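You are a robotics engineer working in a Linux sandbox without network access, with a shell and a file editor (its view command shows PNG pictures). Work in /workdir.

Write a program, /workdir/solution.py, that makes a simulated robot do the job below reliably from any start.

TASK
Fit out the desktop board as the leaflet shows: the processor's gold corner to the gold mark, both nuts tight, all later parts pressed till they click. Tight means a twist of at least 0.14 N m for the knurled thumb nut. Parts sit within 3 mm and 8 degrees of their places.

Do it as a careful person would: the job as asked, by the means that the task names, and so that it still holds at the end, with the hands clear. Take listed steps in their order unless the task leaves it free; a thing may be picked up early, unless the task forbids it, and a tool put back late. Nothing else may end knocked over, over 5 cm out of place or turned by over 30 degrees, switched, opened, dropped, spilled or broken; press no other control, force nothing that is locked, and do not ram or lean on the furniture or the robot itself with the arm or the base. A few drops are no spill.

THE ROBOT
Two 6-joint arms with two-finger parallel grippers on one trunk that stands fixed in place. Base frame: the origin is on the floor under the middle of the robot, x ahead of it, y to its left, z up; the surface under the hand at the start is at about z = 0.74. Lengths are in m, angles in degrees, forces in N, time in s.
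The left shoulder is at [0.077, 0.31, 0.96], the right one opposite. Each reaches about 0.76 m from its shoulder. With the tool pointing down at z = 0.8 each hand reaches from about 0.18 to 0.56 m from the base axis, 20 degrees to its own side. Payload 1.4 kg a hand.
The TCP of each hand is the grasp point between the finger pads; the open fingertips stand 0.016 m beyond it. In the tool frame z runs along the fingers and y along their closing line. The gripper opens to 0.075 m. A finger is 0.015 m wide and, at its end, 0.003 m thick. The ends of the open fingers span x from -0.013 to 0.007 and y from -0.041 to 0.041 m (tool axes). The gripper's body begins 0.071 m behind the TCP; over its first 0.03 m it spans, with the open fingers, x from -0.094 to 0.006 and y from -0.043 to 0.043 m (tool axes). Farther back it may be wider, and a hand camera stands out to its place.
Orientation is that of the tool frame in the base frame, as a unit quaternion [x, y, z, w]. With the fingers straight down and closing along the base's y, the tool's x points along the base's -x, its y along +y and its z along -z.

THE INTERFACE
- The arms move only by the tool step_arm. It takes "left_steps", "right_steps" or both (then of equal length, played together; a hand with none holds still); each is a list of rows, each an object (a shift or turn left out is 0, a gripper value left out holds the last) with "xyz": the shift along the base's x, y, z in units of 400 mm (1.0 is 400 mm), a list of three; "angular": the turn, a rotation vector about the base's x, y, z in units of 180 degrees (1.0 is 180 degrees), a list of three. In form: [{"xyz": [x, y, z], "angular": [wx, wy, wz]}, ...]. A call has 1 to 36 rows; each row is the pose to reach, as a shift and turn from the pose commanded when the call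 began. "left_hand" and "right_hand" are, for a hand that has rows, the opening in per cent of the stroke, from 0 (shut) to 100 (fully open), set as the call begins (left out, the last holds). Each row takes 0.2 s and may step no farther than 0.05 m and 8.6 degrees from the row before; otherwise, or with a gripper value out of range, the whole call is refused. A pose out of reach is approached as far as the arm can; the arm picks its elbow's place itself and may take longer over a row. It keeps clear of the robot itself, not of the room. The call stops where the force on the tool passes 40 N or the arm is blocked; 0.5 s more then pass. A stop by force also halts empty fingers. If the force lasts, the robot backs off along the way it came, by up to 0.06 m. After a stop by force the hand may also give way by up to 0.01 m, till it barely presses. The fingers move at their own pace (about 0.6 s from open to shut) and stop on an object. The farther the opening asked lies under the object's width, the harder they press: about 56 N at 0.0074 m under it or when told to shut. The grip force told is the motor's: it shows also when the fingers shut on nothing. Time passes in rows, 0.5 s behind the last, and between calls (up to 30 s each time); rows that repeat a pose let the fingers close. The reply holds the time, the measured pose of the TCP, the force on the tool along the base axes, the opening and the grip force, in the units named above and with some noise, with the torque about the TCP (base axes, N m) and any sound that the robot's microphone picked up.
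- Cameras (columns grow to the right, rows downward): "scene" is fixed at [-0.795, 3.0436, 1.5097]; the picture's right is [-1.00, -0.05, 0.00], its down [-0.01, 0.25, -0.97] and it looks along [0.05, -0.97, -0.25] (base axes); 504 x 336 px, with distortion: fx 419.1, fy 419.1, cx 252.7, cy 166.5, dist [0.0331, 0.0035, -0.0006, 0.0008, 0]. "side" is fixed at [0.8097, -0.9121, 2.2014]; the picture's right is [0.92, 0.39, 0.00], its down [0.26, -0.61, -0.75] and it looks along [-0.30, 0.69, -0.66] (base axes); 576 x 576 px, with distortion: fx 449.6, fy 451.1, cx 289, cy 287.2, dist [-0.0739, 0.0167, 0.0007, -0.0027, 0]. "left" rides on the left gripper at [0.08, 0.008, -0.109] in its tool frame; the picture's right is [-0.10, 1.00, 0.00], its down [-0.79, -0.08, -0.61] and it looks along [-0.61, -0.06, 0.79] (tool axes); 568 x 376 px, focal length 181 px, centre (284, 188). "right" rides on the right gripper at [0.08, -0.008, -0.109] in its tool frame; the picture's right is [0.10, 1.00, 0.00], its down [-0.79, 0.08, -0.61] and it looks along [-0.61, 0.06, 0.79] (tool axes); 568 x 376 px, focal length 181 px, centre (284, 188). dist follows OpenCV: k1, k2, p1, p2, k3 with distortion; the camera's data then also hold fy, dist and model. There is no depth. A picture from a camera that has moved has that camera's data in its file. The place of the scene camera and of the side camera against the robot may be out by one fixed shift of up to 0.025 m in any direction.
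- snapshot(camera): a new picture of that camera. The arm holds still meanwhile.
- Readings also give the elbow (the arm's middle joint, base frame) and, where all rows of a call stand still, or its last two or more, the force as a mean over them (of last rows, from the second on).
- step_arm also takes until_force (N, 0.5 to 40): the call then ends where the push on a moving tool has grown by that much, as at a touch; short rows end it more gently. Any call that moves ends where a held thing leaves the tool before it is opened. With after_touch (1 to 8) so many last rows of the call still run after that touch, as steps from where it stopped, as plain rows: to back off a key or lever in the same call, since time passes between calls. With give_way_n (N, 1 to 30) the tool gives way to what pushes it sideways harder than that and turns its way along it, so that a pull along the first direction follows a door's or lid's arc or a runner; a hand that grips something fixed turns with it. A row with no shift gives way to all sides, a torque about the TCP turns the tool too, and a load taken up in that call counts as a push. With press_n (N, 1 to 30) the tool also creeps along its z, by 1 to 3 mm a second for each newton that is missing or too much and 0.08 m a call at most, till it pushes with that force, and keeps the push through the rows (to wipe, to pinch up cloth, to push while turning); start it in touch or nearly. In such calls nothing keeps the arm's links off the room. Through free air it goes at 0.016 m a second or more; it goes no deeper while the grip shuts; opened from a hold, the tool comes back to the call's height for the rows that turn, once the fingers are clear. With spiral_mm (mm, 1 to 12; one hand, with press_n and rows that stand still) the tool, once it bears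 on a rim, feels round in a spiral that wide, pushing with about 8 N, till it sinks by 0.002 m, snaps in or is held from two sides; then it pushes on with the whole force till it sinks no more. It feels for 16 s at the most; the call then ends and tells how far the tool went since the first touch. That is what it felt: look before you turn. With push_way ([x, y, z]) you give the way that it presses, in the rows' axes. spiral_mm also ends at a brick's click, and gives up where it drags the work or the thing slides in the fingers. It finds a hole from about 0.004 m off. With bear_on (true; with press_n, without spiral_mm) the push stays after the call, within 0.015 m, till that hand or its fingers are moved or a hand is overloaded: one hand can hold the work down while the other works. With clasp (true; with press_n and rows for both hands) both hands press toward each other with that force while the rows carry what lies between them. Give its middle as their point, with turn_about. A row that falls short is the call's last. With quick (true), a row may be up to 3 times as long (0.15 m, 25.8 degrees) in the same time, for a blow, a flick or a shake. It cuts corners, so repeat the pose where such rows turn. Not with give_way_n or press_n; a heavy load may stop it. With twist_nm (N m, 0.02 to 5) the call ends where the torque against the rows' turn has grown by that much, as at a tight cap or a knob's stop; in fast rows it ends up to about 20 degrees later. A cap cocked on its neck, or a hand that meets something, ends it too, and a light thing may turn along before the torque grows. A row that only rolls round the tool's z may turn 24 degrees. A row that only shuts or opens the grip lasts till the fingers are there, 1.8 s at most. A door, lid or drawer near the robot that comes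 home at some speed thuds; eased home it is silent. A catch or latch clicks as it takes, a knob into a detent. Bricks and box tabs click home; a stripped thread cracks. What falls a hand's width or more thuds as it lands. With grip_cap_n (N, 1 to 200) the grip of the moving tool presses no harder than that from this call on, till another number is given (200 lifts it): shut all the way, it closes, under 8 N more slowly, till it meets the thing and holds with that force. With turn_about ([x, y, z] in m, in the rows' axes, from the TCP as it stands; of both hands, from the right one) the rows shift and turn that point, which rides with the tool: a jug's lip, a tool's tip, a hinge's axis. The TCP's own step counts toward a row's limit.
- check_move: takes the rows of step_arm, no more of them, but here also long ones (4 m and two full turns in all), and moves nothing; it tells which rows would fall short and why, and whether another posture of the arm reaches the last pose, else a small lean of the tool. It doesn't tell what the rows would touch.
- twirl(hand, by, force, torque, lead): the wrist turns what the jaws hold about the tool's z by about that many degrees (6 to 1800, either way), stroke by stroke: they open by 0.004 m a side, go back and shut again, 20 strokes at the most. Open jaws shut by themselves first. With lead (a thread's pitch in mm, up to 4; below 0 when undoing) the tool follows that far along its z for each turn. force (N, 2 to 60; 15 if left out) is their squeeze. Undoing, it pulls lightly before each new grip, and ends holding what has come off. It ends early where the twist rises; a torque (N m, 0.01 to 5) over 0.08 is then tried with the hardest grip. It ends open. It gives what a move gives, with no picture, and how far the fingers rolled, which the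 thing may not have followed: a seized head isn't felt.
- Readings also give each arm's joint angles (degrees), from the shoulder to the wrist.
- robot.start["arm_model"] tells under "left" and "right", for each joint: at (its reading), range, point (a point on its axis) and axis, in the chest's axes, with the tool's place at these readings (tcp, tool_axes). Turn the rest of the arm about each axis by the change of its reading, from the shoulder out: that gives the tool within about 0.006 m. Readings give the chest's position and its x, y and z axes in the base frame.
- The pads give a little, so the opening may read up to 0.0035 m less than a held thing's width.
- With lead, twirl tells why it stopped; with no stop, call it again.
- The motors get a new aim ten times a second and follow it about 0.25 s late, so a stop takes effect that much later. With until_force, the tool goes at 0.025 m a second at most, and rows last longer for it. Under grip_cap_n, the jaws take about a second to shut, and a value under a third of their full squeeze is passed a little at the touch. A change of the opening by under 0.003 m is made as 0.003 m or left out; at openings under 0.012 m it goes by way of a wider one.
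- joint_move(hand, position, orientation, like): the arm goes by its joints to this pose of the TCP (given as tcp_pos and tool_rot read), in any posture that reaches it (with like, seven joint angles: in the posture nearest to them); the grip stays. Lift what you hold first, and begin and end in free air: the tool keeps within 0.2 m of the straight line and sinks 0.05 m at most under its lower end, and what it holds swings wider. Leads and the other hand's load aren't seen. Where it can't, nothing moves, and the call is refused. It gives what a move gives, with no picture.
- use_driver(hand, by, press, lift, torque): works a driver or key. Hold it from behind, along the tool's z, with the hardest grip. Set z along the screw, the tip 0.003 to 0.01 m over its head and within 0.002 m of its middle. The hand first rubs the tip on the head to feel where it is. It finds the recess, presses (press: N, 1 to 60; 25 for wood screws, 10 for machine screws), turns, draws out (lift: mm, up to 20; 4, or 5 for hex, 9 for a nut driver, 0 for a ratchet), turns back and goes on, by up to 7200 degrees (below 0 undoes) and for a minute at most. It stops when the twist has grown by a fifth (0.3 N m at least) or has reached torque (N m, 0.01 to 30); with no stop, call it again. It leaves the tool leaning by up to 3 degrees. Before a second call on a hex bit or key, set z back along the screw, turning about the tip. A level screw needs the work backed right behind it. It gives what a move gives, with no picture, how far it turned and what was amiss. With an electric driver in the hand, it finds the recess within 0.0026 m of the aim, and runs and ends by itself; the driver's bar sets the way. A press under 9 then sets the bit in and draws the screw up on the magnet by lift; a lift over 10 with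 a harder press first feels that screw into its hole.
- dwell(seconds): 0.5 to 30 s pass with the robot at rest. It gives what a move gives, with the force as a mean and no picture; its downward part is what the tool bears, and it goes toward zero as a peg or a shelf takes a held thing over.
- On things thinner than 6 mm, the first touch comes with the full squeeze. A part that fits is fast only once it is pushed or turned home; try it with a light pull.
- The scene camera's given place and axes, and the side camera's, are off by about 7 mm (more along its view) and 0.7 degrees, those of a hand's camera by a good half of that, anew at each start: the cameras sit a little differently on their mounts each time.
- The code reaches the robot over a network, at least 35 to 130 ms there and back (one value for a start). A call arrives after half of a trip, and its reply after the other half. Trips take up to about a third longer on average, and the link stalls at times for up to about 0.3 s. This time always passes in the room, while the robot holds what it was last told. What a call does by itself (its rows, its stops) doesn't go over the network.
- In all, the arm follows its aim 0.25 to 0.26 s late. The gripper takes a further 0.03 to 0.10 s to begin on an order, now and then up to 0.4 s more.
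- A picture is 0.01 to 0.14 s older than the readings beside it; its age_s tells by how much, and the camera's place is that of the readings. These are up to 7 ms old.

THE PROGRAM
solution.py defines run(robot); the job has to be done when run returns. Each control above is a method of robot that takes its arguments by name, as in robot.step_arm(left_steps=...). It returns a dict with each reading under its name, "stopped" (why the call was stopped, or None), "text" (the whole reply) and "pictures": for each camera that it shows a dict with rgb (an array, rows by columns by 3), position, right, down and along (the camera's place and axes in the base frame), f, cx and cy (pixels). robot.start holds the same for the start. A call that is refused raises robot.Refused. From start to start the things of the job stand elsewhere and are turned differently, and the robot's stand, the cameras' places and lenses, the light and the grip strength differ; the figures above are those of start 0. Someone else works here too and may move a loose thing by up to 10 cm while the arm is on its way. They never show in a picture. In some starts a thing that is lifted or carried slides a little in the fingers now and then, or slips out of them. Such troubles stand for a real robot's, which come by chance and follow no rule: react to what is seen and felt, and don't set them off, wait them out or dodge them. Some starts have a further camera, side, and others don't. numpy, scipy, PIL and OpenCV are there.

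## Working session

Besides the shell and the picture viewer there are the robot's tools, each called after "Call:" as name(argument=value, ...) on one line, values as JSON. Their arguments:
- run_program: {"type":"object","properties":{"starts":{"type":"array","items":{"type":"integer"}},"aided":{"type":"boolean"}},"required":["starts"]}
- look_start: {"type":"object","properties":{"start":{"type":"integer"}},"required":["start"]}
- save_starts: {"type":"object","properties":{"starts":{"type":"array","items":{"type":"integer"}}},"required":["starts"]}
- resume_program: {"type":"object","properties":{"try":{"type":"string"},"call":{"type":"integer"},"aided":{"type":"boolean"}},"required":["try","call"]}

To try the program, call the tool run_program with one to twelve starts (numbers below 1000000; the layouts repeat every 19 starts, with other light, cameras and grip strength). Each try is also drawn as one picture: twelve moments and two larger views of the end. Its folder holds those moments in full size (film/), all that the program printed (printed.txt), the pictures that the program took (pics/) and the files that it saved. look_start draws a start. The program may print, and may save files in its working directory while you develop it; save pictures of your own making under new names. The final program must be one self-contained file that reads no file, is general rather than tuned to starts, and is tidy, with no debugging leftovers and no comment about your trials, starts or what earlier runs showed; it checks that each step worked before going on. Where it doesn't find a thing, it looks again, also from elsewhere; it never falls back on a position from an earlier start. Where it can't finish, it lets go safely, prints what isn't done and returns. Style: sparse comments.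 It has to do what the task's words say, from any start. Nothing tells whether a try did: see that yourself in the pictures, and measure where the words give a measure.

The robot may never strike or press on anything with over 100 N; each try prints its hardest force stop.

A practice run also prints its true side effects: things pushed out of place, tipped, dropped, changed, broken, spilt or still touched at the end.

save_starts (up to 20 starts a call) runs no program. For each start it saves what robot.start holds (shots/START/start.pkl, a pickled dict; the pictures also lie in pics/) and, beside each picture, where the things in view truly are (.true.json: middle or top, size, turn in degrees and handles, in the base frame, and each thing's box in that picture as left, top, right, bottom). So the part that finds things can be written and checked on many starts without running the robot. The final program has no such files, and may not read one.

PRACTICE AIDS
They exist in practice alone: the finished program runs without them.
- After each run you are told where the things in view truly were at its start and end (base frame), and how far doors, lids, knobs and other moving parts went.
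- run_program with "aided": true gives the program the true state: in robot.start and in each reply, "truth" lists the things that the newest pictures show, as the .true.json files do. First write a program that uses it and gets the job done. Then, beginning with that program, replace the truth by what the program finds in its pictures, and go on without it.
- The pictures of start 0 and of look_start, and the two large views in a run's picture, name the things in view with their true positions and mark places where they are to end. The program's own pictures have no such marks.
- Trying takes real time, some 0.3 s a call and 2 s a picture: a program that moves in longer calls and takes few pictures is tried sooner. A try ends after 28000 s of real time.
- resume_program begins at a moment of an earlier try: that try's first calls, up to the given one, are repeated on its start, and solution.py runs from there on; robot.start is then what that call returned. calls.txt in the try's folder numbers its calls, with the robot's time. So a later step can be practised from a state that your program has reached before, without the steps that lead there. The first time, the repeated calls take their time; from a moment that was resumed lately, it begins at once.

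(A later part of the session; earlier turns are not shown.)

```bash
cd /workdir && cat src/o_pick.py; cat t126.py
```

```text
# ---------------------------------------------------------------- taking hold

EASY_REACH, DRAG_FORCE, HIDDEN = 0.63, 4, 0.15


def squared(G, planned):
    """A measured grasp as the closing fingers leave it: centred between them and square to them."""
    miss = planned @ inv(G)
    slip, turned = ANCHOR - apply(miss, ANCHOR), -rotvec(miss[:3, :3])[1]
    return pose(ry(turned), ANCHOR + slip * (1, 0, 1)) @ shifted(planned, -ANCHOR)


class Beside:
    """The room beside a hand that holds a part in the air."""

    def __init__(self, terrain, hand):
        self.terrain, self.hand, self.from_tool, self.from_part = terrain, hand, inv(hand.tool), inv(hand.load)

    def clearance(self, poses, balls):
        points, model = apply(poses, balls[:, :3]), self.hand.part.model
        beyond = abs(apply(self.from_part, points) - model.middle) - (model.high - model.low) / 2
        gaps = np.min([*hand_distance(apply(self.from_tool, points), self.hand.opening), norm(np.maximum(beyond, 0))], 0)
        return np.minimum((gaps - balls[:, 3]).min(1), self.terrain.clearance(poses, balls))

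    def way_out(self, T, opening):
        """How far open fingers have to draw back to be clear."""
        depths = np.arange(0.008, 0.06, 0.002)
        swept = np.vstack([opened(FINGER_BALLS, opening * share) for share in (0, 0.5, 1)])
        clear = self.clearance(T @ pose(p=-np.outer(depths, Z)), swept) > 0.005
        return depths[clear.argmax() if clear.any() else -1]


class Handler(Lookout):
    """Picks parts up, passes them from hand to hand and lays them down."""

    library = {}

    def grasps(self, kind):
        if kind not in self.library:
            self.library = {kind: grasps_of(kind)}
        return self.library[kind]

    def planner(self, part):
        return Planner(self.cal, self.scene, part, self.grasps(part.kind))

    def widest(self, T, grasp, terrain, least):
        """The widest opening for a grasp that leaves the fingers room."""
        slacks = np.linspace(min(least, grasp.play[0]), grasp.play[0], 6)
        room = terrain.clearance(shifted(T, 0.004 * Z), opened(FINGER_BALLS, grasp.width[0] + slacks))
        return min(grasp.width[0] + slacks[np.argmax(np.minimum(np.minimum(room, 0.006), slacks / 2) + 0.01 * slacks)], 0.075)

    def approach(self, hand, part, grasp, room, way, depth, doubts, around, safe):
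        """Brings the open fingers round a part from depth away. Tells whether they got there."""
        prior, short = part.T, 0
        weights = np.array([1, min(0.005 / max(hand.opening - grasp.width[0], 0.001), 1), 1])
        for tries in range(6):
            view = self.look(hand)
            fit = seek(part.sight, prior, *[doubt + 2 * self.unsteadiness(view, prior) for doubt in doubts], [view], lambda v: v.hand + around)
            note('again', '%.2f/%.2f/%.1f' % (fit.look, fit.share, fit.seen) + '!' * fit.surprise, difference(fit.T, prior), err(part, fit.T), 1e3 * np.sqrt(np.diag(self.unsteadiness(view, prior))[:3]), view=view, show=[(part.model, fit.T)])
            part.T = fit.T if fit.sure or not fit.surprise else part.T
            if part.kind.apart(part.T, prior)[0] > 0.012 or not safe(fit):
                return False
            T = part.T @ inv(grasp.G[0])
            hand.run_in(T, room, way, depth)
            miss = apply(inv(T) @ hand.tool, ANCHOR) - ANCHOR
            note('arrive', miss)
            if norm(miss * weights) < 0.0015 + 0.0003 * tries:
                return True
            short += (T[:3, :3] @ miss) @ way < -0.003
            hand.glide(shifted(T, -way * (depth + 0.008)), 0.012)
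            if short > 2:
                break
        return False

    def close(self, hand, part, grasp, T, bounds):
        """Shuts the fingers on the part at the pose T. Tells whether they hold it at its width."""
        held = hand.shut()
        note('shut', hand.opening, grasp.width, hand.reply[hand.side + '_finger_force'])
        if not held or not bounds[0] < hand.opening - grasp.width[0] < bounds[1]:
            return False
        hand.part, part.state = part, 'held'
        hand.prior = squared(inv(hand.tool) @ T, grasp.G[0])
        hand.grasp = Grasps(hand.prior[None].copy(), grasp.width, grasp.cost, grasp.play)
        return True

    def descend(self, hand, part, grasp, opening, depth):
        """Comes down on a lying part from depth above. Tells whether the fingers got there."""
        terrain = self.scene.terrain()
        self.go(hand, shifted(part.T @ inv(grasp.G[0]), (depth + 0.012) * Z), terrain, opening)
        home = part.state == 'home'
        doubts = [lying_doubt(part, part.T, *doubt) for doubt in ((2, 0.8, 0.7, 1.5), (6, 1, 2, 2 if home else 8))]
        return self.approach(hand, part, grasp, terrain, -Z, depth, doubts, self.scene.around([part]),
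                             lambda fit: fit.sure or fit.seen < HIDDEN or home and fit.look > 0.35 and not fit.surprise)

    def lift(self, hand, part, entry, grasp, around, over=0.0008):
        """Comes down on a part as entry says, and lifts it in a grasp. Tells the hand if it then holds the part."""
        kind, terrain, T = part.kind, self.scene.terrain(), part.T @ inv(entry.G[0])
        opening, depth = self.widest(T, entry, around, PICKING), np.arange(0.008, 0.07, 0.004)
        depth = depth[np.argmax(terrain.clearance(shifted(T, np.outer(depth, Z)), hand_balls(opening + 0.004)) - 0.007 > -depth / 15)]
        depth = max(depth, apply(part.T, kind.hull)[:, 2].max() - apply(T, FINGER_BALLS[:, :3])[:, 2].min() + 0.003)
        note('pick', kind.name, hand.side, T, entry.width[0], opening, depth)
        if not self.descend(hand, part, entry, opening, depth):
            return None
        held = self.close(hand, part, grasp, part.T @ inv(entry.G[0]) @ grasp.G[0], (-0.0048 - over, over))
        if not held:
            hand.grip(opening)
        hand.glide(shifted(hand.tool, (depth + 0.012) * Z))
        return hand if held else None

    def pick(self, part, planner):
        """Takes the part from where it lies. Tells the hand that holds it, if one does."""
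        grasps, kind, loose = planner.grasps, part.kind, planner.loose
        poses = part.T @ kind.twins[:1 if kind.turns else None]
        standing = kind.name == 'video card' and part.state == 'home'
        ways = [grasps] + [grasps.leaning(angle * DEG) for angle in (12, 20, 28) if standing]
        rate = lambda side, choice: rate_stations(self.cal, side, choice, poses, planner.terrain, PICKING, loose)
        pinches = np.where((grasps.width < 0.0015) & (part.T[2, 2] < 0.9), np.inf, 0)
        rated = {side: np.array([rate(side, way)[0] + way.cost + pinches for way in ways]) for side in SIDE}
        step = planner.best({side: (grasps, rated[side].min(0), planner.ends[side] - grasps.cost) for side in SIDE})
        note('plan', step.cost, step.taker is not None, step.rest is not None)
        far = min(norm((part.middle - shoulder(side))[:2]) for side in SIDE) - EASY_REACH
        if far > 0.02 and step.cost > min(ends.min() for ends in planner.ends.values()) + 11 and self.drag(part, planner.terrain):
            return None
        if step.side is None:
            return self.move_aside(part, planner.terrain)
        k = np.argmin(abs(grasps.G - step.grasp.G).sum((1, 2)))
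        way = ways[rated[step.side][:, k].argmin()]
        part.T = poses[rate(step.side, way[[k]])[1][0]]
        hand = self.lift(self.hands[step.side], part, way[[k]], step.grasp, planner.terrain, 0.0008 if way is grasps else 0.006)
        if hand is None:
            grasps.shun(step.grasp.G[0])
        return hand

    def draggings(self, hand, part, terrain):
        """The ways to draw a part toward a shoulder, each as its cost, the hand, the touch on the part, and the shift."""
        middle, outline, loose = part.middle, apply(part.T, part.kind.hull), self.scene.loose(part)
        own, floor, home = Terrain([(Model(part.kind.body), part.T)]), outline[:, 2].min(), shoulder(hand.side)
        radial = np.arctan2(*(middle - home)[1::-1])
        R = pointing(*[g.ravel() for g in np.meshgrid(radial + np.arange(-30, 31, 10) * DEG, np.arange(20, 67, 3) * DEG,
                                                      np.arange(-105, 106, 15) * DEG)])
        tips = FINGER_BALLS[(R[:, 2] @ FINGER_BALLS[:, :3].T).argmin(1), :3]
        R, tips = R[tips[:, 2] > 0.014], tips[tips[:, 2] > 0.014]
        for way in rz(radial + np.arange(105, 256, 15) * DEG) @ X:
            shifts = np.outer(np.arange(0.005, 0.111, 0.005), way)
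            free = terrain.height(outline + shifts[:, None], 3).max(1) < floor + 0.002
            aside = abs(apply(inv(self.scene.board), outline + shifts[:, None])[..., 1] - self.scene.mat[:, 1].mean()).max(1)
            shifts = shifts[np.cumprod(free & (aside <= max(aside[0], np.ptp(self.scene.mat[:, 1]) / 2 - 0.005))) > 0]
            spots = middle - np.outer(np.arange(-0.02, 0.021, 0.003), way)
            spots[:, 2] = own.height(spots)
            spots = spots[own.height(spots[:, None] + 0.004 * np.array([X, Y, -X, -Y])).min(1) > outline[:, 2].max() - 0.005]
            left = np.maximum(norm((middle + shifts - home)[:, :2]), EASY_REACH - 0.02)
            if not len(spots) or not len(left) or left.min() > norm((middle - home)[:2]) - 0.012:
                continue
            G = inv(pose(R, spots[:, None] + 0.002 * Z - (R @ tips[..., None])[..., 0])).reshape(-1, 4, 4) @ part.T
            foot = (outline[outline[:, 2] < floor + 0.0015] @ way).max() - spots @ way
            tipping = 5 * lack(foot, 0.008 + 0.7 * (spots[:, 2] - floor)) + 30 * norm((spots - middle)[:, :2])
            touches = Grasps(G, np.zeros(len(G)), np.repeat(tipping, len(R)) + 40 * left.min(), np.zeros(len(G)))
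            for share in (0, 1, 0.5):
                T = shifted(part.T, share * shifts[left.argmin()])[None]
                touches.cost = touches.cost + rate_stations(self.cal, hand.side, touches, T, terrain, 0, loose, 1)[0]
                touches = touches[np.argsort(touches.cost)[:np.isfinite(touches.cost).sum()][:300]]
                if not len(touches):
                    break
            else:
                yield touches.cost[0], hand, touches[[0]], shifts[left.argmin()]

    def drag(self, part, terrain):
        """Draws a far part nearer with the shut fingertips on its top. Tells whether there was a way to try it."""
        found = [way for hand in self.hands.values() for way in self.draggings(hand, part, terrain)]
        if not found:
            return False
        _, hand, touch, shift = min(found, key=lambda f: f[0])
        note('drag', hand.side, _, part.T @ inv(touch.G[0]), shift)
        if self.descend(hand, part, touch, 0, 0.008):
            point = apply(hand.tool, ANCHOR)
            hand.push(point, (DRAG_FORCE / 2, hand.sink(0.003, point)))
            path = hand.line(hand.tool, shifted(hand.tool, shift), 0.005)
            hand.drive(hand.ahead(path) + np.array([hand.bearing(DRAG_FORCE, point, q) - hand.aim_for(q) for q in path[1:]]))
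            note('dragged', apply(hand.tool, ANCHOR) - point, hand.force)
            went = apply(hand.tool, ANCHOR) - point
            part.T = shifted(part.T, went * (1, 1, 0))
            if went[2] < -0.012:
                part.lose(part.middle - 0.7 * went * (1, 1, 0))
            hand.relax(apply(hand.tool, ANCHOR))
        hand.glide(shifted(hand.tool, 0.025 * Z))
        return True

    def move_aside(self, part, terrain):
        """Takes a part that lies awkwardly in whatever way it can be had, and lays it down within easy reach."""
        found, middle, corners = [], part.middle, np.vstack([apply(part.T, solid.corners) for solid in part.kind.body])
        yaw, tilt, roll, rise = [g.ravel() for g in np.meshgrid(
            np.arange(-30, 31, 5) * DEG, np.arange(0, 59, 2) * DEG, np.arange(-90, 91, 15) * DEG, np.arange(0, 9, 1.5) * MM)]
        for hand in self.hands.values():
            R = pointing(np.arctan2(*(middle - shoulder(hand.side))[1::-1]) + yaw, tilt, roll)
            width = np.ptp(R[:, :, 1] @ corners.T, axis=1)
            G = inv(pose(R, middle + np.outer(rise - 0.001, Z) - R @ ANCHOR)) @ part.T
            holds = Grasps(G, width, 300 * rise + 60 * width + 6 * abs(R[:, 2, 1]), np.minimum(0.075 - width, 0.016))[width < WIDEST]
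            cost = rate_stations(self.cal, hand.side, holds, part.T[None], terrain, PICKING)[0] + holds.cost if len(holds) else []
            found += [(cost[k], hand, holds[[k]]) for k in varied(np.array(cost), 10)[:1]]
        if not found:
            raise Stuck('the %s lies out of reach' % part.kind.name)
        _, hand, hold = min(found, key=lambda f: f[0])
        if self.lift(hand, part, hold, hold, terrain, 0.012):
            self.lay_down(hand)

    def hand_over(self, giver, step, terrain):
        """Passes the part to the other hand. Tells whether that has taken it."""
        taker, part, scene = giver.other, giver.part, self.scene
        self.go(giver, step.meeting, terrain)
        own = self.in_hand(giver, [giver.look()], scene.around())
        part.T, width, unknown = giver.load, step.taker.width[0], own.covariance * 2
        T, expected = part.T @ inv(step.taker.G[0]), part.T
        opening, room = width + min(HANDING, step.taker.play[0]), Beside(terrain, giver)
        depth = room.way_out(T, opening)
        note('hand over', giver.side, giver.tool, T, width, depth, hands_apart(giver.grasp, step.taker))
        doubt = unknown + about(part.T, part.middle, spread(1.8, 1.2))

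        def safe(fit):
            slip = unknown @ np.linalg.solve(doubt, difference(part.T, expected))
            giver.grasp.G[0] = giver.prior = inv(giver.tool) @ moved(expected, slip)
            return (fit.sure or own.sure) and hands_apart(giver.grasp, step.taker)[0] > 0.0008

        if hands_apart(giver.grasp, step.taker)[0] < 0.0008:
            return False
        try:
            taker.travel(T @ pose(p=-max(STAND_OFF, depth + 0.015) * Z), terrain, opening)
        except Stuck:
            note('no way to meet')
            return False
        taken = (self.approach(taker, part, step.taker, room, T[:3, 2], depth, (doubt, 6 * doubt), scene.around(), safe)
                 and self.close(taker, part, step.taker, part.T, (-0.003, 0.0015) if part.kind.turns else (-0.0016, 0)))
        keeper, leaver = (taker, giver) if taken else (giver, taker)
        leaver.part = None
        leaver.grip(giver.grasp.width[0] + min(HANDING, giver.grasp.play[0]) if taken else opening)
        depth = Beside(terrain, keeper).way_out(leaver.tool, leaver.opening)
        leaver.glide(leaver.tool @ pose(p=-max(STAND_OFF, depth + 0.015) * Z))
        leaver.park(terrain)
        return taken

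    def release(self, hand, T, terrain, state):
        part, hand.part, hand.droop = hand.part, None, np.zeros(6)
        hand.grip(self.widest(hand.tool, hand.grasp, terrain, LETTING_GO))
        part.T, part.state = T, state
        depth = apply(T, part.kind.hull)[:, 2].max() - apply(hand.tool, FINGER_BALLS[:, :3])[:, 2].min()
        hand.glide(shifted(hand.tool, (depth + 0.02) * Z))

    def set_down(self, hand, T, terrain):
        self.go(hand, shifted(T, 0.012 * Z) @ inv(hand.grasp.G[0]), terrain)
        hand.sink(hand.load[2, 3] - T[2, 3] + 0.001, T[:3, 3])
        note('lay down', T, hand.load)
        self.release(hand, T, terrain, 'loose')

    def lay_down(self, hand):
        """Puts the held part on a free place of the mat or the rack: on a rest if it can, else as low as the fingers allow."""
        kind, planner, yaws = hand.part.kind, self.planner(hand.part), np.arange(12)[:, None] * 30 * DEG
        spots = planner.spots(0.025)
        spots = spots[np.argsort(norm(spots - shoulder(hand.side) * (1, 0.7, 1) - 0.38 * X))[:60]]
        steady, others = [np.vstack([kind.lying(rest, yaws, spots).reshape(-1, 4, 4) for rest in rests]) for rests in (kind.steady, RESTS)]
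        upright = np.vstack([pose(pointing(yaw, 15 * DEG), spots) for yaw in yaws[:, 0]]) @ hand.grasp.G[0]
        outline = np.vstack([kind.hull, apply(inv(hand.grasp.G[0]), opened(FINGER_BALLS, hand.opening)[:, :3])])
        upright[:, 2, 3] = np.tile(spots[:, 2], 12) - (outline @ upright[0, 2, :3]).min()
        for poses in map(planner.free, (steady, others, upright)):
            cost = rate_holds(self.cal, hand.side, hand.grasp, shifted(poses, 0.002 * Z), planner.terrain, LETTING_GO, planner.loose)
            if np.isfinite(cost).any():
                return self.set_down(hand, poses[cost.argmin()], planner.terrain)
        raise Stuck('there is no place to lay the %s down' % kind.name)
exec(open('/workdir/tools/dev.py').read())
for pre in sys.argv[1:]:
    rows=[]
    for run in sorted(glob.glob('runs/%s*'%pre)):
        name=run.split('/')[1]
        try: S,L,R=logs(name)
        except Exception as e: continue
        L={n:(nm,kw,r) for n,nm,kw,r in L};N=[l.split(' ',2) for l in open(run+'/notes.txt') if re.match(r'\d+ \d+s ',l)]
        for n,_,t in N:
            if not t.startswith('peck'): continue
            n=int(n);k=max(m for m in range(n-4,n+1) if m in L and L[m][0]=='step_arm');a=k-(1 if pre>='047' else 2)
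            if L[a][0]!='step_arm' or L[k][2]['stopped']: continue
            side=max(SIDE,key=lambda s:L[k][2][s+'_finger_force'])
            b=max(m for m in range(a-4,a) if m in L and L[m][0]=='step_arm')
            q,q0,q1=[read_angles(L[m][2],side) for m in (b,a,k)]
            T=fk(side,q0);p=apply(T,np.array([0,0,.022]));J=jacobian(side,q0,p)
            d=J[:3]@(q1-q0);d0=J[:3]@(q0-q);rad=(p-shoulder(side))*(1,1,0);rad/=norm(rad)
            rows.append([*(q1-q0)/DEG,*J[2],d@rad*1e3,d@np.cross(Z,rad)*1e3,d[2]*1e3,L[k][2][side+'_ft_force'][2],d0@rad*1e3,d0[2]*1e3,*(q0-q)/DEG])
    A=np.array(rows);print(pre,len(A),'radial,tang,z,Fz, sink rad, sink z mean',A[:,12:18].mean(0),'sd',A[:,12:18].std(0))
    for j in (2,3,4):
        for lo,hi in ((.02,.07),(.07,.13),(.13,.5)):
            m=(abs(A[:,6+j])>lo)&(abs(A[:,6+j])<=hi)
            if m.sum()>4: x=-A[m,j]*np.sign(A[m,6+j]);print('  joint',j+1,'lever',lo,hi,m.sum(),'toward push: pct',np.percentile(x,(5,25,50,75,95)),'radial',np.percentile(A[m,12],(5,50,95)).round(1), 'in sink',np.percentile(-A[m,18+j]*np.sign(A[m,6+j]),(5,50,95)))
```

```bash
cd /workdir && cat src/f_arm.py src/n_look.py
```

```text
# ---------------------------------------------------------------- driving the arms

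FRICTION = DEG * np.array([[0.38, 0.485, 0.28, 0.75, 0.64, 0.66], [0, 0.091, 0.131, 0.29, 0, 0]])
SAG = -DEG * np.array([0, 0.016, 0.041, 0.15, 1, 0])
STIFFNESS = np.array([66, 66, 66, 30, 9, 9.])


def friction(side, q):
    """The middle and the half width of the band of aims that leave the joints at rest."""
    load = weight_torque(side, q)
    return SAG * load, FRICTION[0] + FRICTION[1] * abs(load)


def read_pose(reply, side):
    return pose(Rotation.from_quat(reply[side + '_tool_rot']).as_matrix(), reply[side + '_tcp_pos'])


def nominal_mount(side):
    s = SIDE[side]
    axes = [[-0.0976 * s, -0.78687, -0.60936], [0.99523, -0.0769 * s, -0.0601 * s], [0.00043 * s, -0.61231, 0.79062]]
    return pose(Rotation.from_matrix(axes).as_matrix(), (0.08, 0.008 * s, -0.109))


def read_angles(reply, side):
    """The joint readings, sharpened by the finer reading of the tool's position."""
    a, s = np.array(reply[side + '_joint angles']) * DEG, SIDE[side]
    q = np.array([-s * a[0], a[1], a[3] - np.pi / 2, a[4], s * (a[5] - np.pi / 2), -s * a[6]])
    J = jacobian(side, q)[:3]
    return q + J.T @ np.linalg.solve(J @ J.T + 0.01 * np.eye(3), reply[side + '_tcp_pos'] - told_pose(side, q)[:3, 3])


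class Arm:
    """One arm in the terms of its own readings: what it was told, and where it has got to."""

    BACKLASH = 0.15 * DEG

    def __init__(self, robot, side):
        self.robot, self.side = robot, side
        self.q = self.aim = read_angles(robot.start, side)
        self.lag, self.clicks, self.other, self.adrift = np.zeros(6), 0, None, False
        self.read(robot.start)

    def take(self, reply, path=()):
        """Takes a reply. A click counts one up, and a pop, with which a part comes out again, one down."""
        for sounds in re.findall('heard:(.*)', reply['text']):
            self.clicks += len(re.findall('click|snap', sounds)) - sounds.count('pop')
        self.read(reply, path)
        self.other.read(reply)

    def read(self, reply, path=()):
        """Takes the readings. Which way each gear last turned is reckoned from the aims on the way."""
        q, last = read_angles(reply, self.side), self.q
        sag, band = friction(self.side, q)
        for aim in list(path) + [None]:
            now = q if aim is None else np.clip(last, aim - sag - band, aim - sag + band)
            if aim is None and len(path):
                now = np.where(abs(now - last) < 0.7 * DEG, np.where((now - last) * self.lag < 0, last, now), now)
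            self.lag, last = np.clip(self.lag + (now - last) / self.BACKLASH, -1, 1), now
        self.q, self.reply = q, reply
        self.opening, self.force = reply[self.side + '_grip_width'], np.array(reply[self.side + '_ft_force'])

    def ramp(self, start, goal, pace=1.0):
        """Joint angles from start to goal in steps that one row allows."""
        ends = fk(self.side, np.linspace(start, goal, 9))
        length = norm(np.diff(ends[:, :3, 3], axis=0)).max() / 0.042
        angle = norm(rotvec(ends[1:, :3, :3] @ ends[:-1, :3, :3].transpose(0, 2, 1))).max() / (7.5 * DEG)
        rows = max(1, int(np.ceil(8 * max(length, angle, abs(goal - start).max() / (8 * 9 * DEG)) / pace)))
        return list(np.linspace(start, goal, rows + 1)[1:])

    def play(self, path, opening=None, rest=2, **options):
        """Follows aims, and rests at the last so that the slow wrist arrives."""
        path = list(path) + [path[-1]] * rest
        for first in range(0, len(path), 36):
            part = np.array(path[first:first + 36])
            base = told_pose(self.side, self.aim)
            steps = [difference(T, base) for T in told_pose(self.side, part)]
            call = {self.side + '_steps': [{'xyz': list(s[:3] / 0.4), 'angular': list(s[3:] / np.pi)} for s in steps]}
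            if opening is not None:
                call[self.side + '_hand'] = float(np.clip(opening / 0.075 * 100, 0, 100))
            reply = self.robot.step_arm(**call, **options)
            self.take(reply, part)
            self.aim, self.peak = part[-1], self.force
            if 'out of reach' in reply['text']:
                reply['stopped'] = reply['stopped'] or 'out of reach'
            if reply['stopped']:
                self.other.stay()
                self.stay()
                break
        return reply

    def stay(self):
        """Makes the present pose the commanded one, which is unknown after a stop of either arm."""
        position, orientation, like = [self.reply[self.side + key] for key in ('_tcp_pos', '_tool_rot', '_joint angles')]
        self.aim, self.adrift = self.q, False
        try:
            self.take(self.robot.joint_move(hand=self.side, position=position, orientation=orientation, like=like))
        except self.robot.Refused:
            note('REFUSED stay')
            self.adrift = True

    def picture(self):
        shot = self.robot.snapshot(camera=self.side)['pictures'][self.side]
        return View(self.side, shot['rgb'], self.q, self.lag, self.opening)



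# ---------------------------------------------------------------- looking

LOOK_ALIKE = {'thumb nut', 'buzzer'}
HARD_TO_SEE = {'long heat sink', 'drive heat sink', 'clock cell', 'video card'}


def about(T, point, covariance):
    """The covariance of a pose from one about a point, both in the outer axes."""
    A = carry(T[:3, 3] - point)
    return A @ covariance @ A.T


def lying_doubt(part, T, across, up, tilt, yaw):
    if part.sight is not part.kind:
        tilt, yaw = 0.2, 0.8
    return about(T, apply(T, part.model.middle), spread(np.array([across, across, up]), np.array([tilt, tilt, yaw])))


class Lookout:
    """Both hands as carriers of cameras."""

    def __init__(self, robot):
        self.cal = Calibration({side: nominal_mount(side) for side in SIDE})
        self.hands = {side: Hand(robot, side, self.cal) for side in SIDE}
        for side, hand in self.hands.items():
            hand.other = self.hands[OTHER[side]]
        self.steps, self.scene, self.watching = leaflet(), None, False
        self.kinds = [kind for step in self.steps for kind in step]

    def go(self, hand, T, terrain, opening=None):
        self.watching = False
        hand.other.park(terrain)
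        hand.travel(T, terrain, opening)

    def sight_fingers(self, view):
        """Tells the calibration where the camera sits, from the fingers in its picture."""
        camera, blocked = view.camera, view.blocked
        view.camera, view.blocked = self.cal.mount(view.side), blocked | (np.arange(HEIGHT) >= 232)[:, None]
        fit = Fit(fingers(view.opening), np.eye(4), spread(8, 0.8), [view],
                  rounds=(1, 1) if self.cal.fingers[view.side] else (3, 2, 1, 1))
        if fit.share > 0.6:
            noise = np.linalg.inv(fit.information + np.linalg.inv(spread(30, 5))) + spread(0.2, 0.2)
            self.cal.add_fingers(view.side, inv(view.camera) @ fit.T, np.linalg.inv(noise))
            self.cal.solve()
        view.camera, view.blocked = camera, blocked

    def sight_board(self, hand):
        """Takes a picture for the calibration and for finding things."""
        view, cal = hand.look(), self.cal
        self.sight_fingers(view)
        hand.frame(view)
        if cal.sightings[hand.side]:
            fit = Fit(BOARD, cal.board, 4 * view.doubt, [view], view.hand, (2, 1, 1))
        else:
            fit = max((Fit(BOARD, cal.board, view.doubt, [view], view.hand, (3, 2, 2, 1, 1), T)
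                       for T in search_board(view)[:2] + [cal.board]), key=lambda f: f.share)
        note('sight', hand.side, fit.share, fit.count)
        if fit.share > 0.55 and fit.count > 60:
            cal.add_board(view, fit)
            view.board = inv(view.camera) @ fit.T
            cal.solve(3)
        return view

    def board_in(self, hand, view):
        """Fits the board to a picture. The hand keeps the last pose that it made out from its present place."""
        scene, held = self.scene, [(h.part.model, h.load) for h in self.hands.values() if h.part is not None]
        start, fits = scene.board if hand.board is None else hand.board, []
        shift = start @ inv(scene.board)
        others = view.hand + held + [(model, shift @ T) for model, T in scene.things()]
        for doubt, rounds in ((spread(1, 0.1), (2, 1, 1)), (spread(4, 0.4), (4, 3, 2, 1, 1))):
            if not fits or fits[0].share < 0.58:
                fits.append(Fit(BOARD, scene.board, 4 * view.doubt + doubt, [view], others, rounds, start))
        fit = max(fits, key=lambda f: f.share + 0.03 * (f is fits[0]))
        hand.board = fit.T if fit.share > 0.33 and fit.count > 40 else start
        note('board', fit.share, fit.count, difference(fit.T, scene.board), len(fits))
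        return fit

    def look(self, hand):
        """A picture taken in free air, which also serves the calibration."""
        view = hand.look()
        fit = self.board_in(hand, view)
        if fit.share > 0.6 and fit.count > 150:
            relative = inv(view.camera) @ fit.T
            self.cal.add_board(view, fit)
            self.cal.solve(1)
            hand.frame(view)
            hand.board = view.camera @ relative
        return view

    def unsteadiness(self, view, T):
        """The covariance of a pose, as a picture shows it, that comes from the doubt about the camera's place."""
        return about(T, self.cal.board[:3, 3], view.doubt)

    def viewpoints(self, hand, terrain, target, distance):
        """Free poses of the tool that show a place, each with its readings and the cost of its distance and posture."""
        radial, mount = np.arctan2(*(target - shoulder(hand.side))[1::-1]), self.cal.mount(hand.side)
        yaw, tilt, roll, right, down, far = np.random.default_rng(0).uniform(
            (-50 * DEG, -20 * DEG, -108 * DEG, -0.8, -0.75, 0), (50 * DEG, 70 * DEG, 108 * DEG, 0.8, -0.2, 1), (12000, 6)).T
        R, far = pointing(radial + yaw, tilt, roll), 1 + 1.3 * far ** 2
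        sight = (R @ mount[:3, :3] @ np.c_[right, down, 1 + 0 * far][..., None])[..., 0]
        sight /= norm(sight)[:, None]
        T = pose(R, target - sight * (distance * far)[:, None] - R @ mount[:3, 3])
        q, room = self.cal.reach(hand.side, T)
        cost = 2 * (far - 1) + 0.6 * right ** 2 + 2 * (down + 0.3) ** 2 + 0.1 * norm(q - hand.q) + 0.1 * abs(roll)
        ok = np.flatnonzero(room > 6 * DEG)
        for balls in (hand.balls(0.075)[::7], hand.balls(0.075)):
            ok = ok[terrain.headroom(T[ok], balls) > hand.ROOM + 0.001]
        return T[ok], q[ok], cost[ok], sight[ok]

    def viewpoint(self, hand, terrain, target, distance, unlike=(), along=Z):
        """The cost and the tool's pose for a steep, free view of a place, unlike some others and fairly along an axis."""
        T, _, cost, sight = self.viewpoints(hand, terrain, target, distance)
        ray = target - sight[:, None] * np.linspace(0.03, distance, 25)[:, None]
        cost = cost + 4 * (1 + sight[:, 2]) + 3 * (terrain.distance(ray).min(1) < 0.003) + 6 * lack(abs(sight @ along), 0.75)
        for view in unlike:
            cost += 3 * lack(norm(target - sight * distance - view.camera[:3, 3]), distance)
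        return (cost.min(), T[cost.argmin()]) if len(cost) else (np.inf, None)

    def crossing_view(self, holder, tool, terrain, unlike=()):
        """The other tool's pose for a view of the held part that adds the most to the holder's own, if there is one."""
        hand, kind, load = holder.other, holder.part.kind, tool @ holder.grasp.G[0]
        target, mount = apply(load, kind.model.middle * (1, 1, 0.7)), self.cal.mount(holder.other.side)
        T, q, cost, sight = self.viewpoints(hand, terrain, target, 0.13 + 0.5 * kind.radius)
        own = target - (tool @ self.cal.mount(holder.side))[:3, 3]
        cost = cost / 2 - np.log(1.01 - (sight @ own / norm(own)) ** 2) + 2 * lack(-sight[:, 2], 0.5)
        for other in unlike:
            cost += 4 * lack(norm((T @ mount)[:, :3, 3] - (other @ mount)[:3, 3]), 0.12)
        ok = np.argsort(cost)
        ok = ok[hand.room(q[ok], terrain, 0.075, 0.035) > hand.ROOM][:600] if len(ok) else ok
        seen = in_view(kind, load, (T[ok] @ mount)[:, :3, 3], [(tool, holder.opening)], terrain)
        return T[ok[np.argmin(cost[ok] - 2 * np.log(seen + 0.01))]] if len(ok) else None

    def table_places(self, side):
        return apply(self.cal.board, np.array([(0.12, 0.2, 0), (0.2, 0.3, 0), (0.08, 0.37, 0), (-0.16, 0.33, 0), (-0.17, 0.1, 0)]) * (1, SIDE[side], 1))

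    def survey(self):
        cal, views = self.cal, []
        overhead = Terrain([], 0.83)
        self.hands['left'].drive([self.hands['left'].parking])
        for side in ('right', 'left'):
            hand, s = self.hands[side], SIDE[side]
            hand.travel(pose(pointing(-15 * s * DEG, 25 * DEG), (0.44, 0.09 * s - 0.05, 0.95)), overhead)
            views.append(self.sight_board(hand))
            for yaw, tilt, roll, (x, y, z) in ((45, 10, -50, (-0.07, 0.07, 0.9)), (10, 45, 20, (0.05, 0.09, 0.9)),
                                               (30, 15, 80, (-0.08, 0.1, 0.91))):
                T = pose(pointing(-s * yaw * DEG, tilt * DEG, -s * roll * DEG), cal.board[:3, 3] * (1, 1, 0) + (x, s * y, z))
                while cal.reach(side, T)[1] < 6 * DEG:
                    T = shifted(T, 0.03 * (shoulder(side) - T[:3, 3]) * (1, 1, 0))
                hand.travel(T, overhead)
                views.append(self.sight_board(hand))
            if len(cal.sightings[side]) < 2:
                raise Stuck('the board was not found')
            terrain = Terrain([(Model([box((160, 400), 640, (0, 300), WHITE)]), cal.board)], 0.825)
            for place in self.table_places(side):
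                hand.travel(self.viewpoint(hand, terrain, place, 0.22)[1], terrain)
                views.append(self.sight_board(hand))
            hand.park(terrain)
        for view in views:
            self.hands[view.side].frame(view)
        self.scene = Scene(cal.board, self.kinds, views)
        self.take_stock(views)

    def take_stock(self, views):
        """Finds all loose parts anew, with closer looks at what is in doubt or was out of sight."""
        scene, visited = self.scene, [np.zeros(3)]
        loose = [part for part in scene.parts if part.state == 'loose']
        scene.find(loose, views)
        for rounds in range(4):
            before = len(views)
            note('stock', ' '.join('%s(%d,%d)%.2f' % (p.kind.name[:6], *p.middle[:2] * 1e3, p.trust) if p.T is not None else p.kind.name + '?' for p in loose))
            for part in loose:
                if part.T is not None and part.trust < (1 if part.kind.name in LOOK_ALIKE else 0.45):
                    close = self.close_up(part, ())
                    views = views + close
                    if close and not self.examine(part, close):
                        part.trust = 0
            if rounds < 3 and any(part.trust < 0.3 for part in loose):
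                scene.find([part for part in loose if part.trust < 0.3], views)
                for place in sorted(scene.unexplained(views), key=lambda p: p[1]) * any(part.trust < 0.3 for part in loose):
                    if norm(np.array(visited) - place).min() > 0.045:
                        visited.append(place)
                        views = views + self.glance(place, 0.16)
                scene.find([part for part in loose if part.trust < 0.3], views)
            if len(views) == before:
                break

    def glance(self, place, distance, *wishes):
        """A picture of a place from close by, with the free hand that sees it best, as a list of one or none."""
        terrain = self.scene.terrain()
        (_, T), hand = min(((self.viewpoint(hand, terrain, place, distance, *wishes), hand) for hand in self.hands.values()
                            if hand.part is None), key=lambda o: o[0][0] + norm(place - shoulder(o[1].side)))
        if T is None:
            return []
        self.go(hand, T, terrain, 0.075)
        return [self.look(hand)]

    def close_up(self, part, unlike):
        along = part.T[:3, 2] if part.kind.name == 'buzzer' else Z
        return self.glance(part.middle, 0.125 + 0.7 * part.kind.radius, unlike, along)

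    def best_fit(self, part, views, place, reach, but):
        """The merit of the part's best fit near a place, which is over 1 if it passes, and its pose."""
        scene, kind, around = self.scene, part.kind, self.scene.around(but)
        others, guesses = lambda view: view.hand + around, [(part.T, 1)]
        doubts = {'home': ((3, 0.7, 0.5, 1.5), (7, 1, 2, 3)), 'astray': ((2, 2, 3, 3), (6, 4, 12, 12)),
                  'loose': ((3, 0.7, 1.5, 6), (5, 1, 4, 12))}[part.state]
        if part.state == 'loose':
            found = scene.search(kind, views, place, reach + 0.15 * kind.radius, scene.hider(but), 4)
            guesses = [(scene.settle(kind, T), share) for T, _, share in found if share > max(0.12, found[0][2] - 0.25)]
        fits = [(seek(part.sight, T, *[lying_doubt(part, T, *doubt) + self.unsteadiness(views[0], T) for doubt in doubts], views, others), share) for T, share in guesses]
        fits.sort(key=lambda f: -f[0].worth - 0.5 * f[1])
        note('examine', kind.name, [(f.look, f.share, share) for f, share in fits], fits and fits[0][0].T, fits and err(part, fits[0][0].T), view=views[-1], show=[(part.model, f.T) for f, _ in fits])
        if not fits or not fits[0][0].sure or fits[0][0].look + fits[0][1] / 2 < 0.65:
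            return 0, None
        fit, strict = fits[0][0], part.state == 'loose' and kind.name not in HARD_TO_SEE
        return (fit.look + fit.share / 2) / (0.95 if strict else 0.72), dot_up(kind, fit.T, views, others)

    def examine(self, part, views):
        """Sets the part's pose from close pictures, or that of another part that turns out to lie there. Tells whether it is there."""
        place, rivals = part.middle, {}
        found = [(*self.best_fit(part, views, place, 0.006, [part]), part)]
        if part.state == 'loose' and found[0][0] < 1.25:
            for other in sorted(self.scene.parts, key=lambda p: -p.trust):
                alike = {part.kind.name, other.kind.name} <= LOOK_ALIKE
                if other.state == 'loose' and other.kind is not part.kind and (alike or other.T is None and other.kind.name not in HARD_TO_SEE):
                    rivals[other.kind] = other
            found += [(*self.best_fit(other, views, place, 0.014, [part, other]), other) for other in rivals.values()]
        merit, T, winner = max(found, key=lambda f: f[0] - 0.12 * (f[2] is not part))
        if merit < 1 + 0.12 * (winner is not part):
            return False
        winner.T, winner.trust = T, 1
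        if winner is not part:
            part.decoys.append(place)
            part.lose(part.last)
        return winner is part

    def locate(self, part):
        """Sets the part's pose from close by. Where it isn't found, the search goes wider and wider."""
        scene, views, wider = self.scene, [], 0
        for tries in range(12):
            if part.T is not None:
                place, close = part.middle, []
                for _ in range(2):
                    close = self.close_up(part, close) if part.T is not None else []
                    views += close
                    scene.review(close, part)
                    if close and self.examine(part, close):
                        return scene.find_missing(close, 0.3)
                if part.state == 'home' and tries == 0:
                    pad = scene.pads[part.home[0]][1]
                    views += [view for x in (-0.08, 0.08) for view in self.glance(apply(pad, x * X), 0.24)]
                    scene.find_pad(part.home[0], views, scene.grounds(views))
                    note('pad', difference(scene.pads[part.home[0]][1], pad))
                else:
                    part.decoys += [place] * (part.state == 'loose')
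                    part.lose(place if wider == 0 else part.last)
            elif wider == 0 and part.last is not None:
                wider, views = 1, views + self.glance(part.last, 0.26)
            elif wider == 1:
                wider = 2
                for shift in 0.08 * np.array([X, Y, -X, -Y]):
                    views += self.glance(part.last + shift, 0.2)
            else:
                if wider > 3:
                    part.decoys = []
                if wider > 5:
                    break
                self.take_stock([view for side in SIDE for place in self.table_places(side) for view in self.glance(place, 0.22)])
                views, wider = [], wider + 2
            if part.T is None:
                scene.find_missing(views)
                note('refind', part.T)
        raise Stuck('the %s was not found' % part.kind.name)

    def in_hand(self, hand, views, around):
        """Measures how the hand holds its part. The first view is its own."""
        kind, tool, n = hand.part.kind, views[0].tool, len(views)
        axes, T, others = np.kron(np.eye(2), tool[:3, :3]), tool @ hand.prior, lambda view: view.hand + around
        doubts = [about(T, apply(tool, ANCHOR), axes @ spread(np.array(shift), np.array(angle)) @ axes.T) for shift, angle in (
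            ((1.2 * n, 0.4, n), (0.5 * n, 1.5, 0.5 * n)), ((4, 0.6, 4), (3, 7, 3)))]
        fit = seek(kind, T, *doubts, views, others)
        for view in views: note('in hand', '%.2f/%.2f/%.1f' % (fit.look, fit.share, fit.seen) + '!' * fit.surprise, difference(inv(tool) @ fit.T, hand.prior), view=view, show=[(hand.part.model, fit.T)])
        if fit.surprise and not fit.sure:
            hand.grasp.G[0] = hand.prior
            return fit
        righted = dot_up(kind, fit.T, views, others)
        hand.grasp.G[0] = inv(tool) @ righted
        if fit.surprise or righted is not fit.T:
            hand.prior = hand.grasp.G[0].copy()
        return fit

    def watch(self, holder, tool, terrain, unlike=()):
        """Sets the free hand where its camera shows the held part from another side."""
        hand, T = holder.other, self.crossing_view(holder, tool, terrain, unlike)
        note('watch', T)
        self.watching = T is not None
        if self.watching:
            hand.travel(T, terrain, 0.075)

    def side_views(self, hand, board):
        """The watching hand's picture, if there is one, placed to agree with this pose of the board."""
        if not self.watching:
            return []
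        view = hand.other.look()
        fit = self.board_in(hand.other, view)
        shift = board @ inv(hand.other.board)
        view.camera, view.hand[0] = shift @ view.camera, (view.hand[0][0], shift @ view.tool)
        return [view] * bool(fit.share > 0.45 and fit.count > 80)

    def sight_seat(self, hand, free=False):
        """Measures the held part and the board together. Tells the board's pose and the part's fit."""
        view, scene = self.look(hand) if free else hand.look(), self.scene
        if not free:
            self.board_in(hand, view)
        board = hand.board
        seated = [(p.model, board @ inv(scene.board) @ p.T) for p in scene.parts if p.state == 'seated']
        return board, self.in_hand(hand, [view] + self.side_views(hand, board), [(BOARD, board)] + seated)
```

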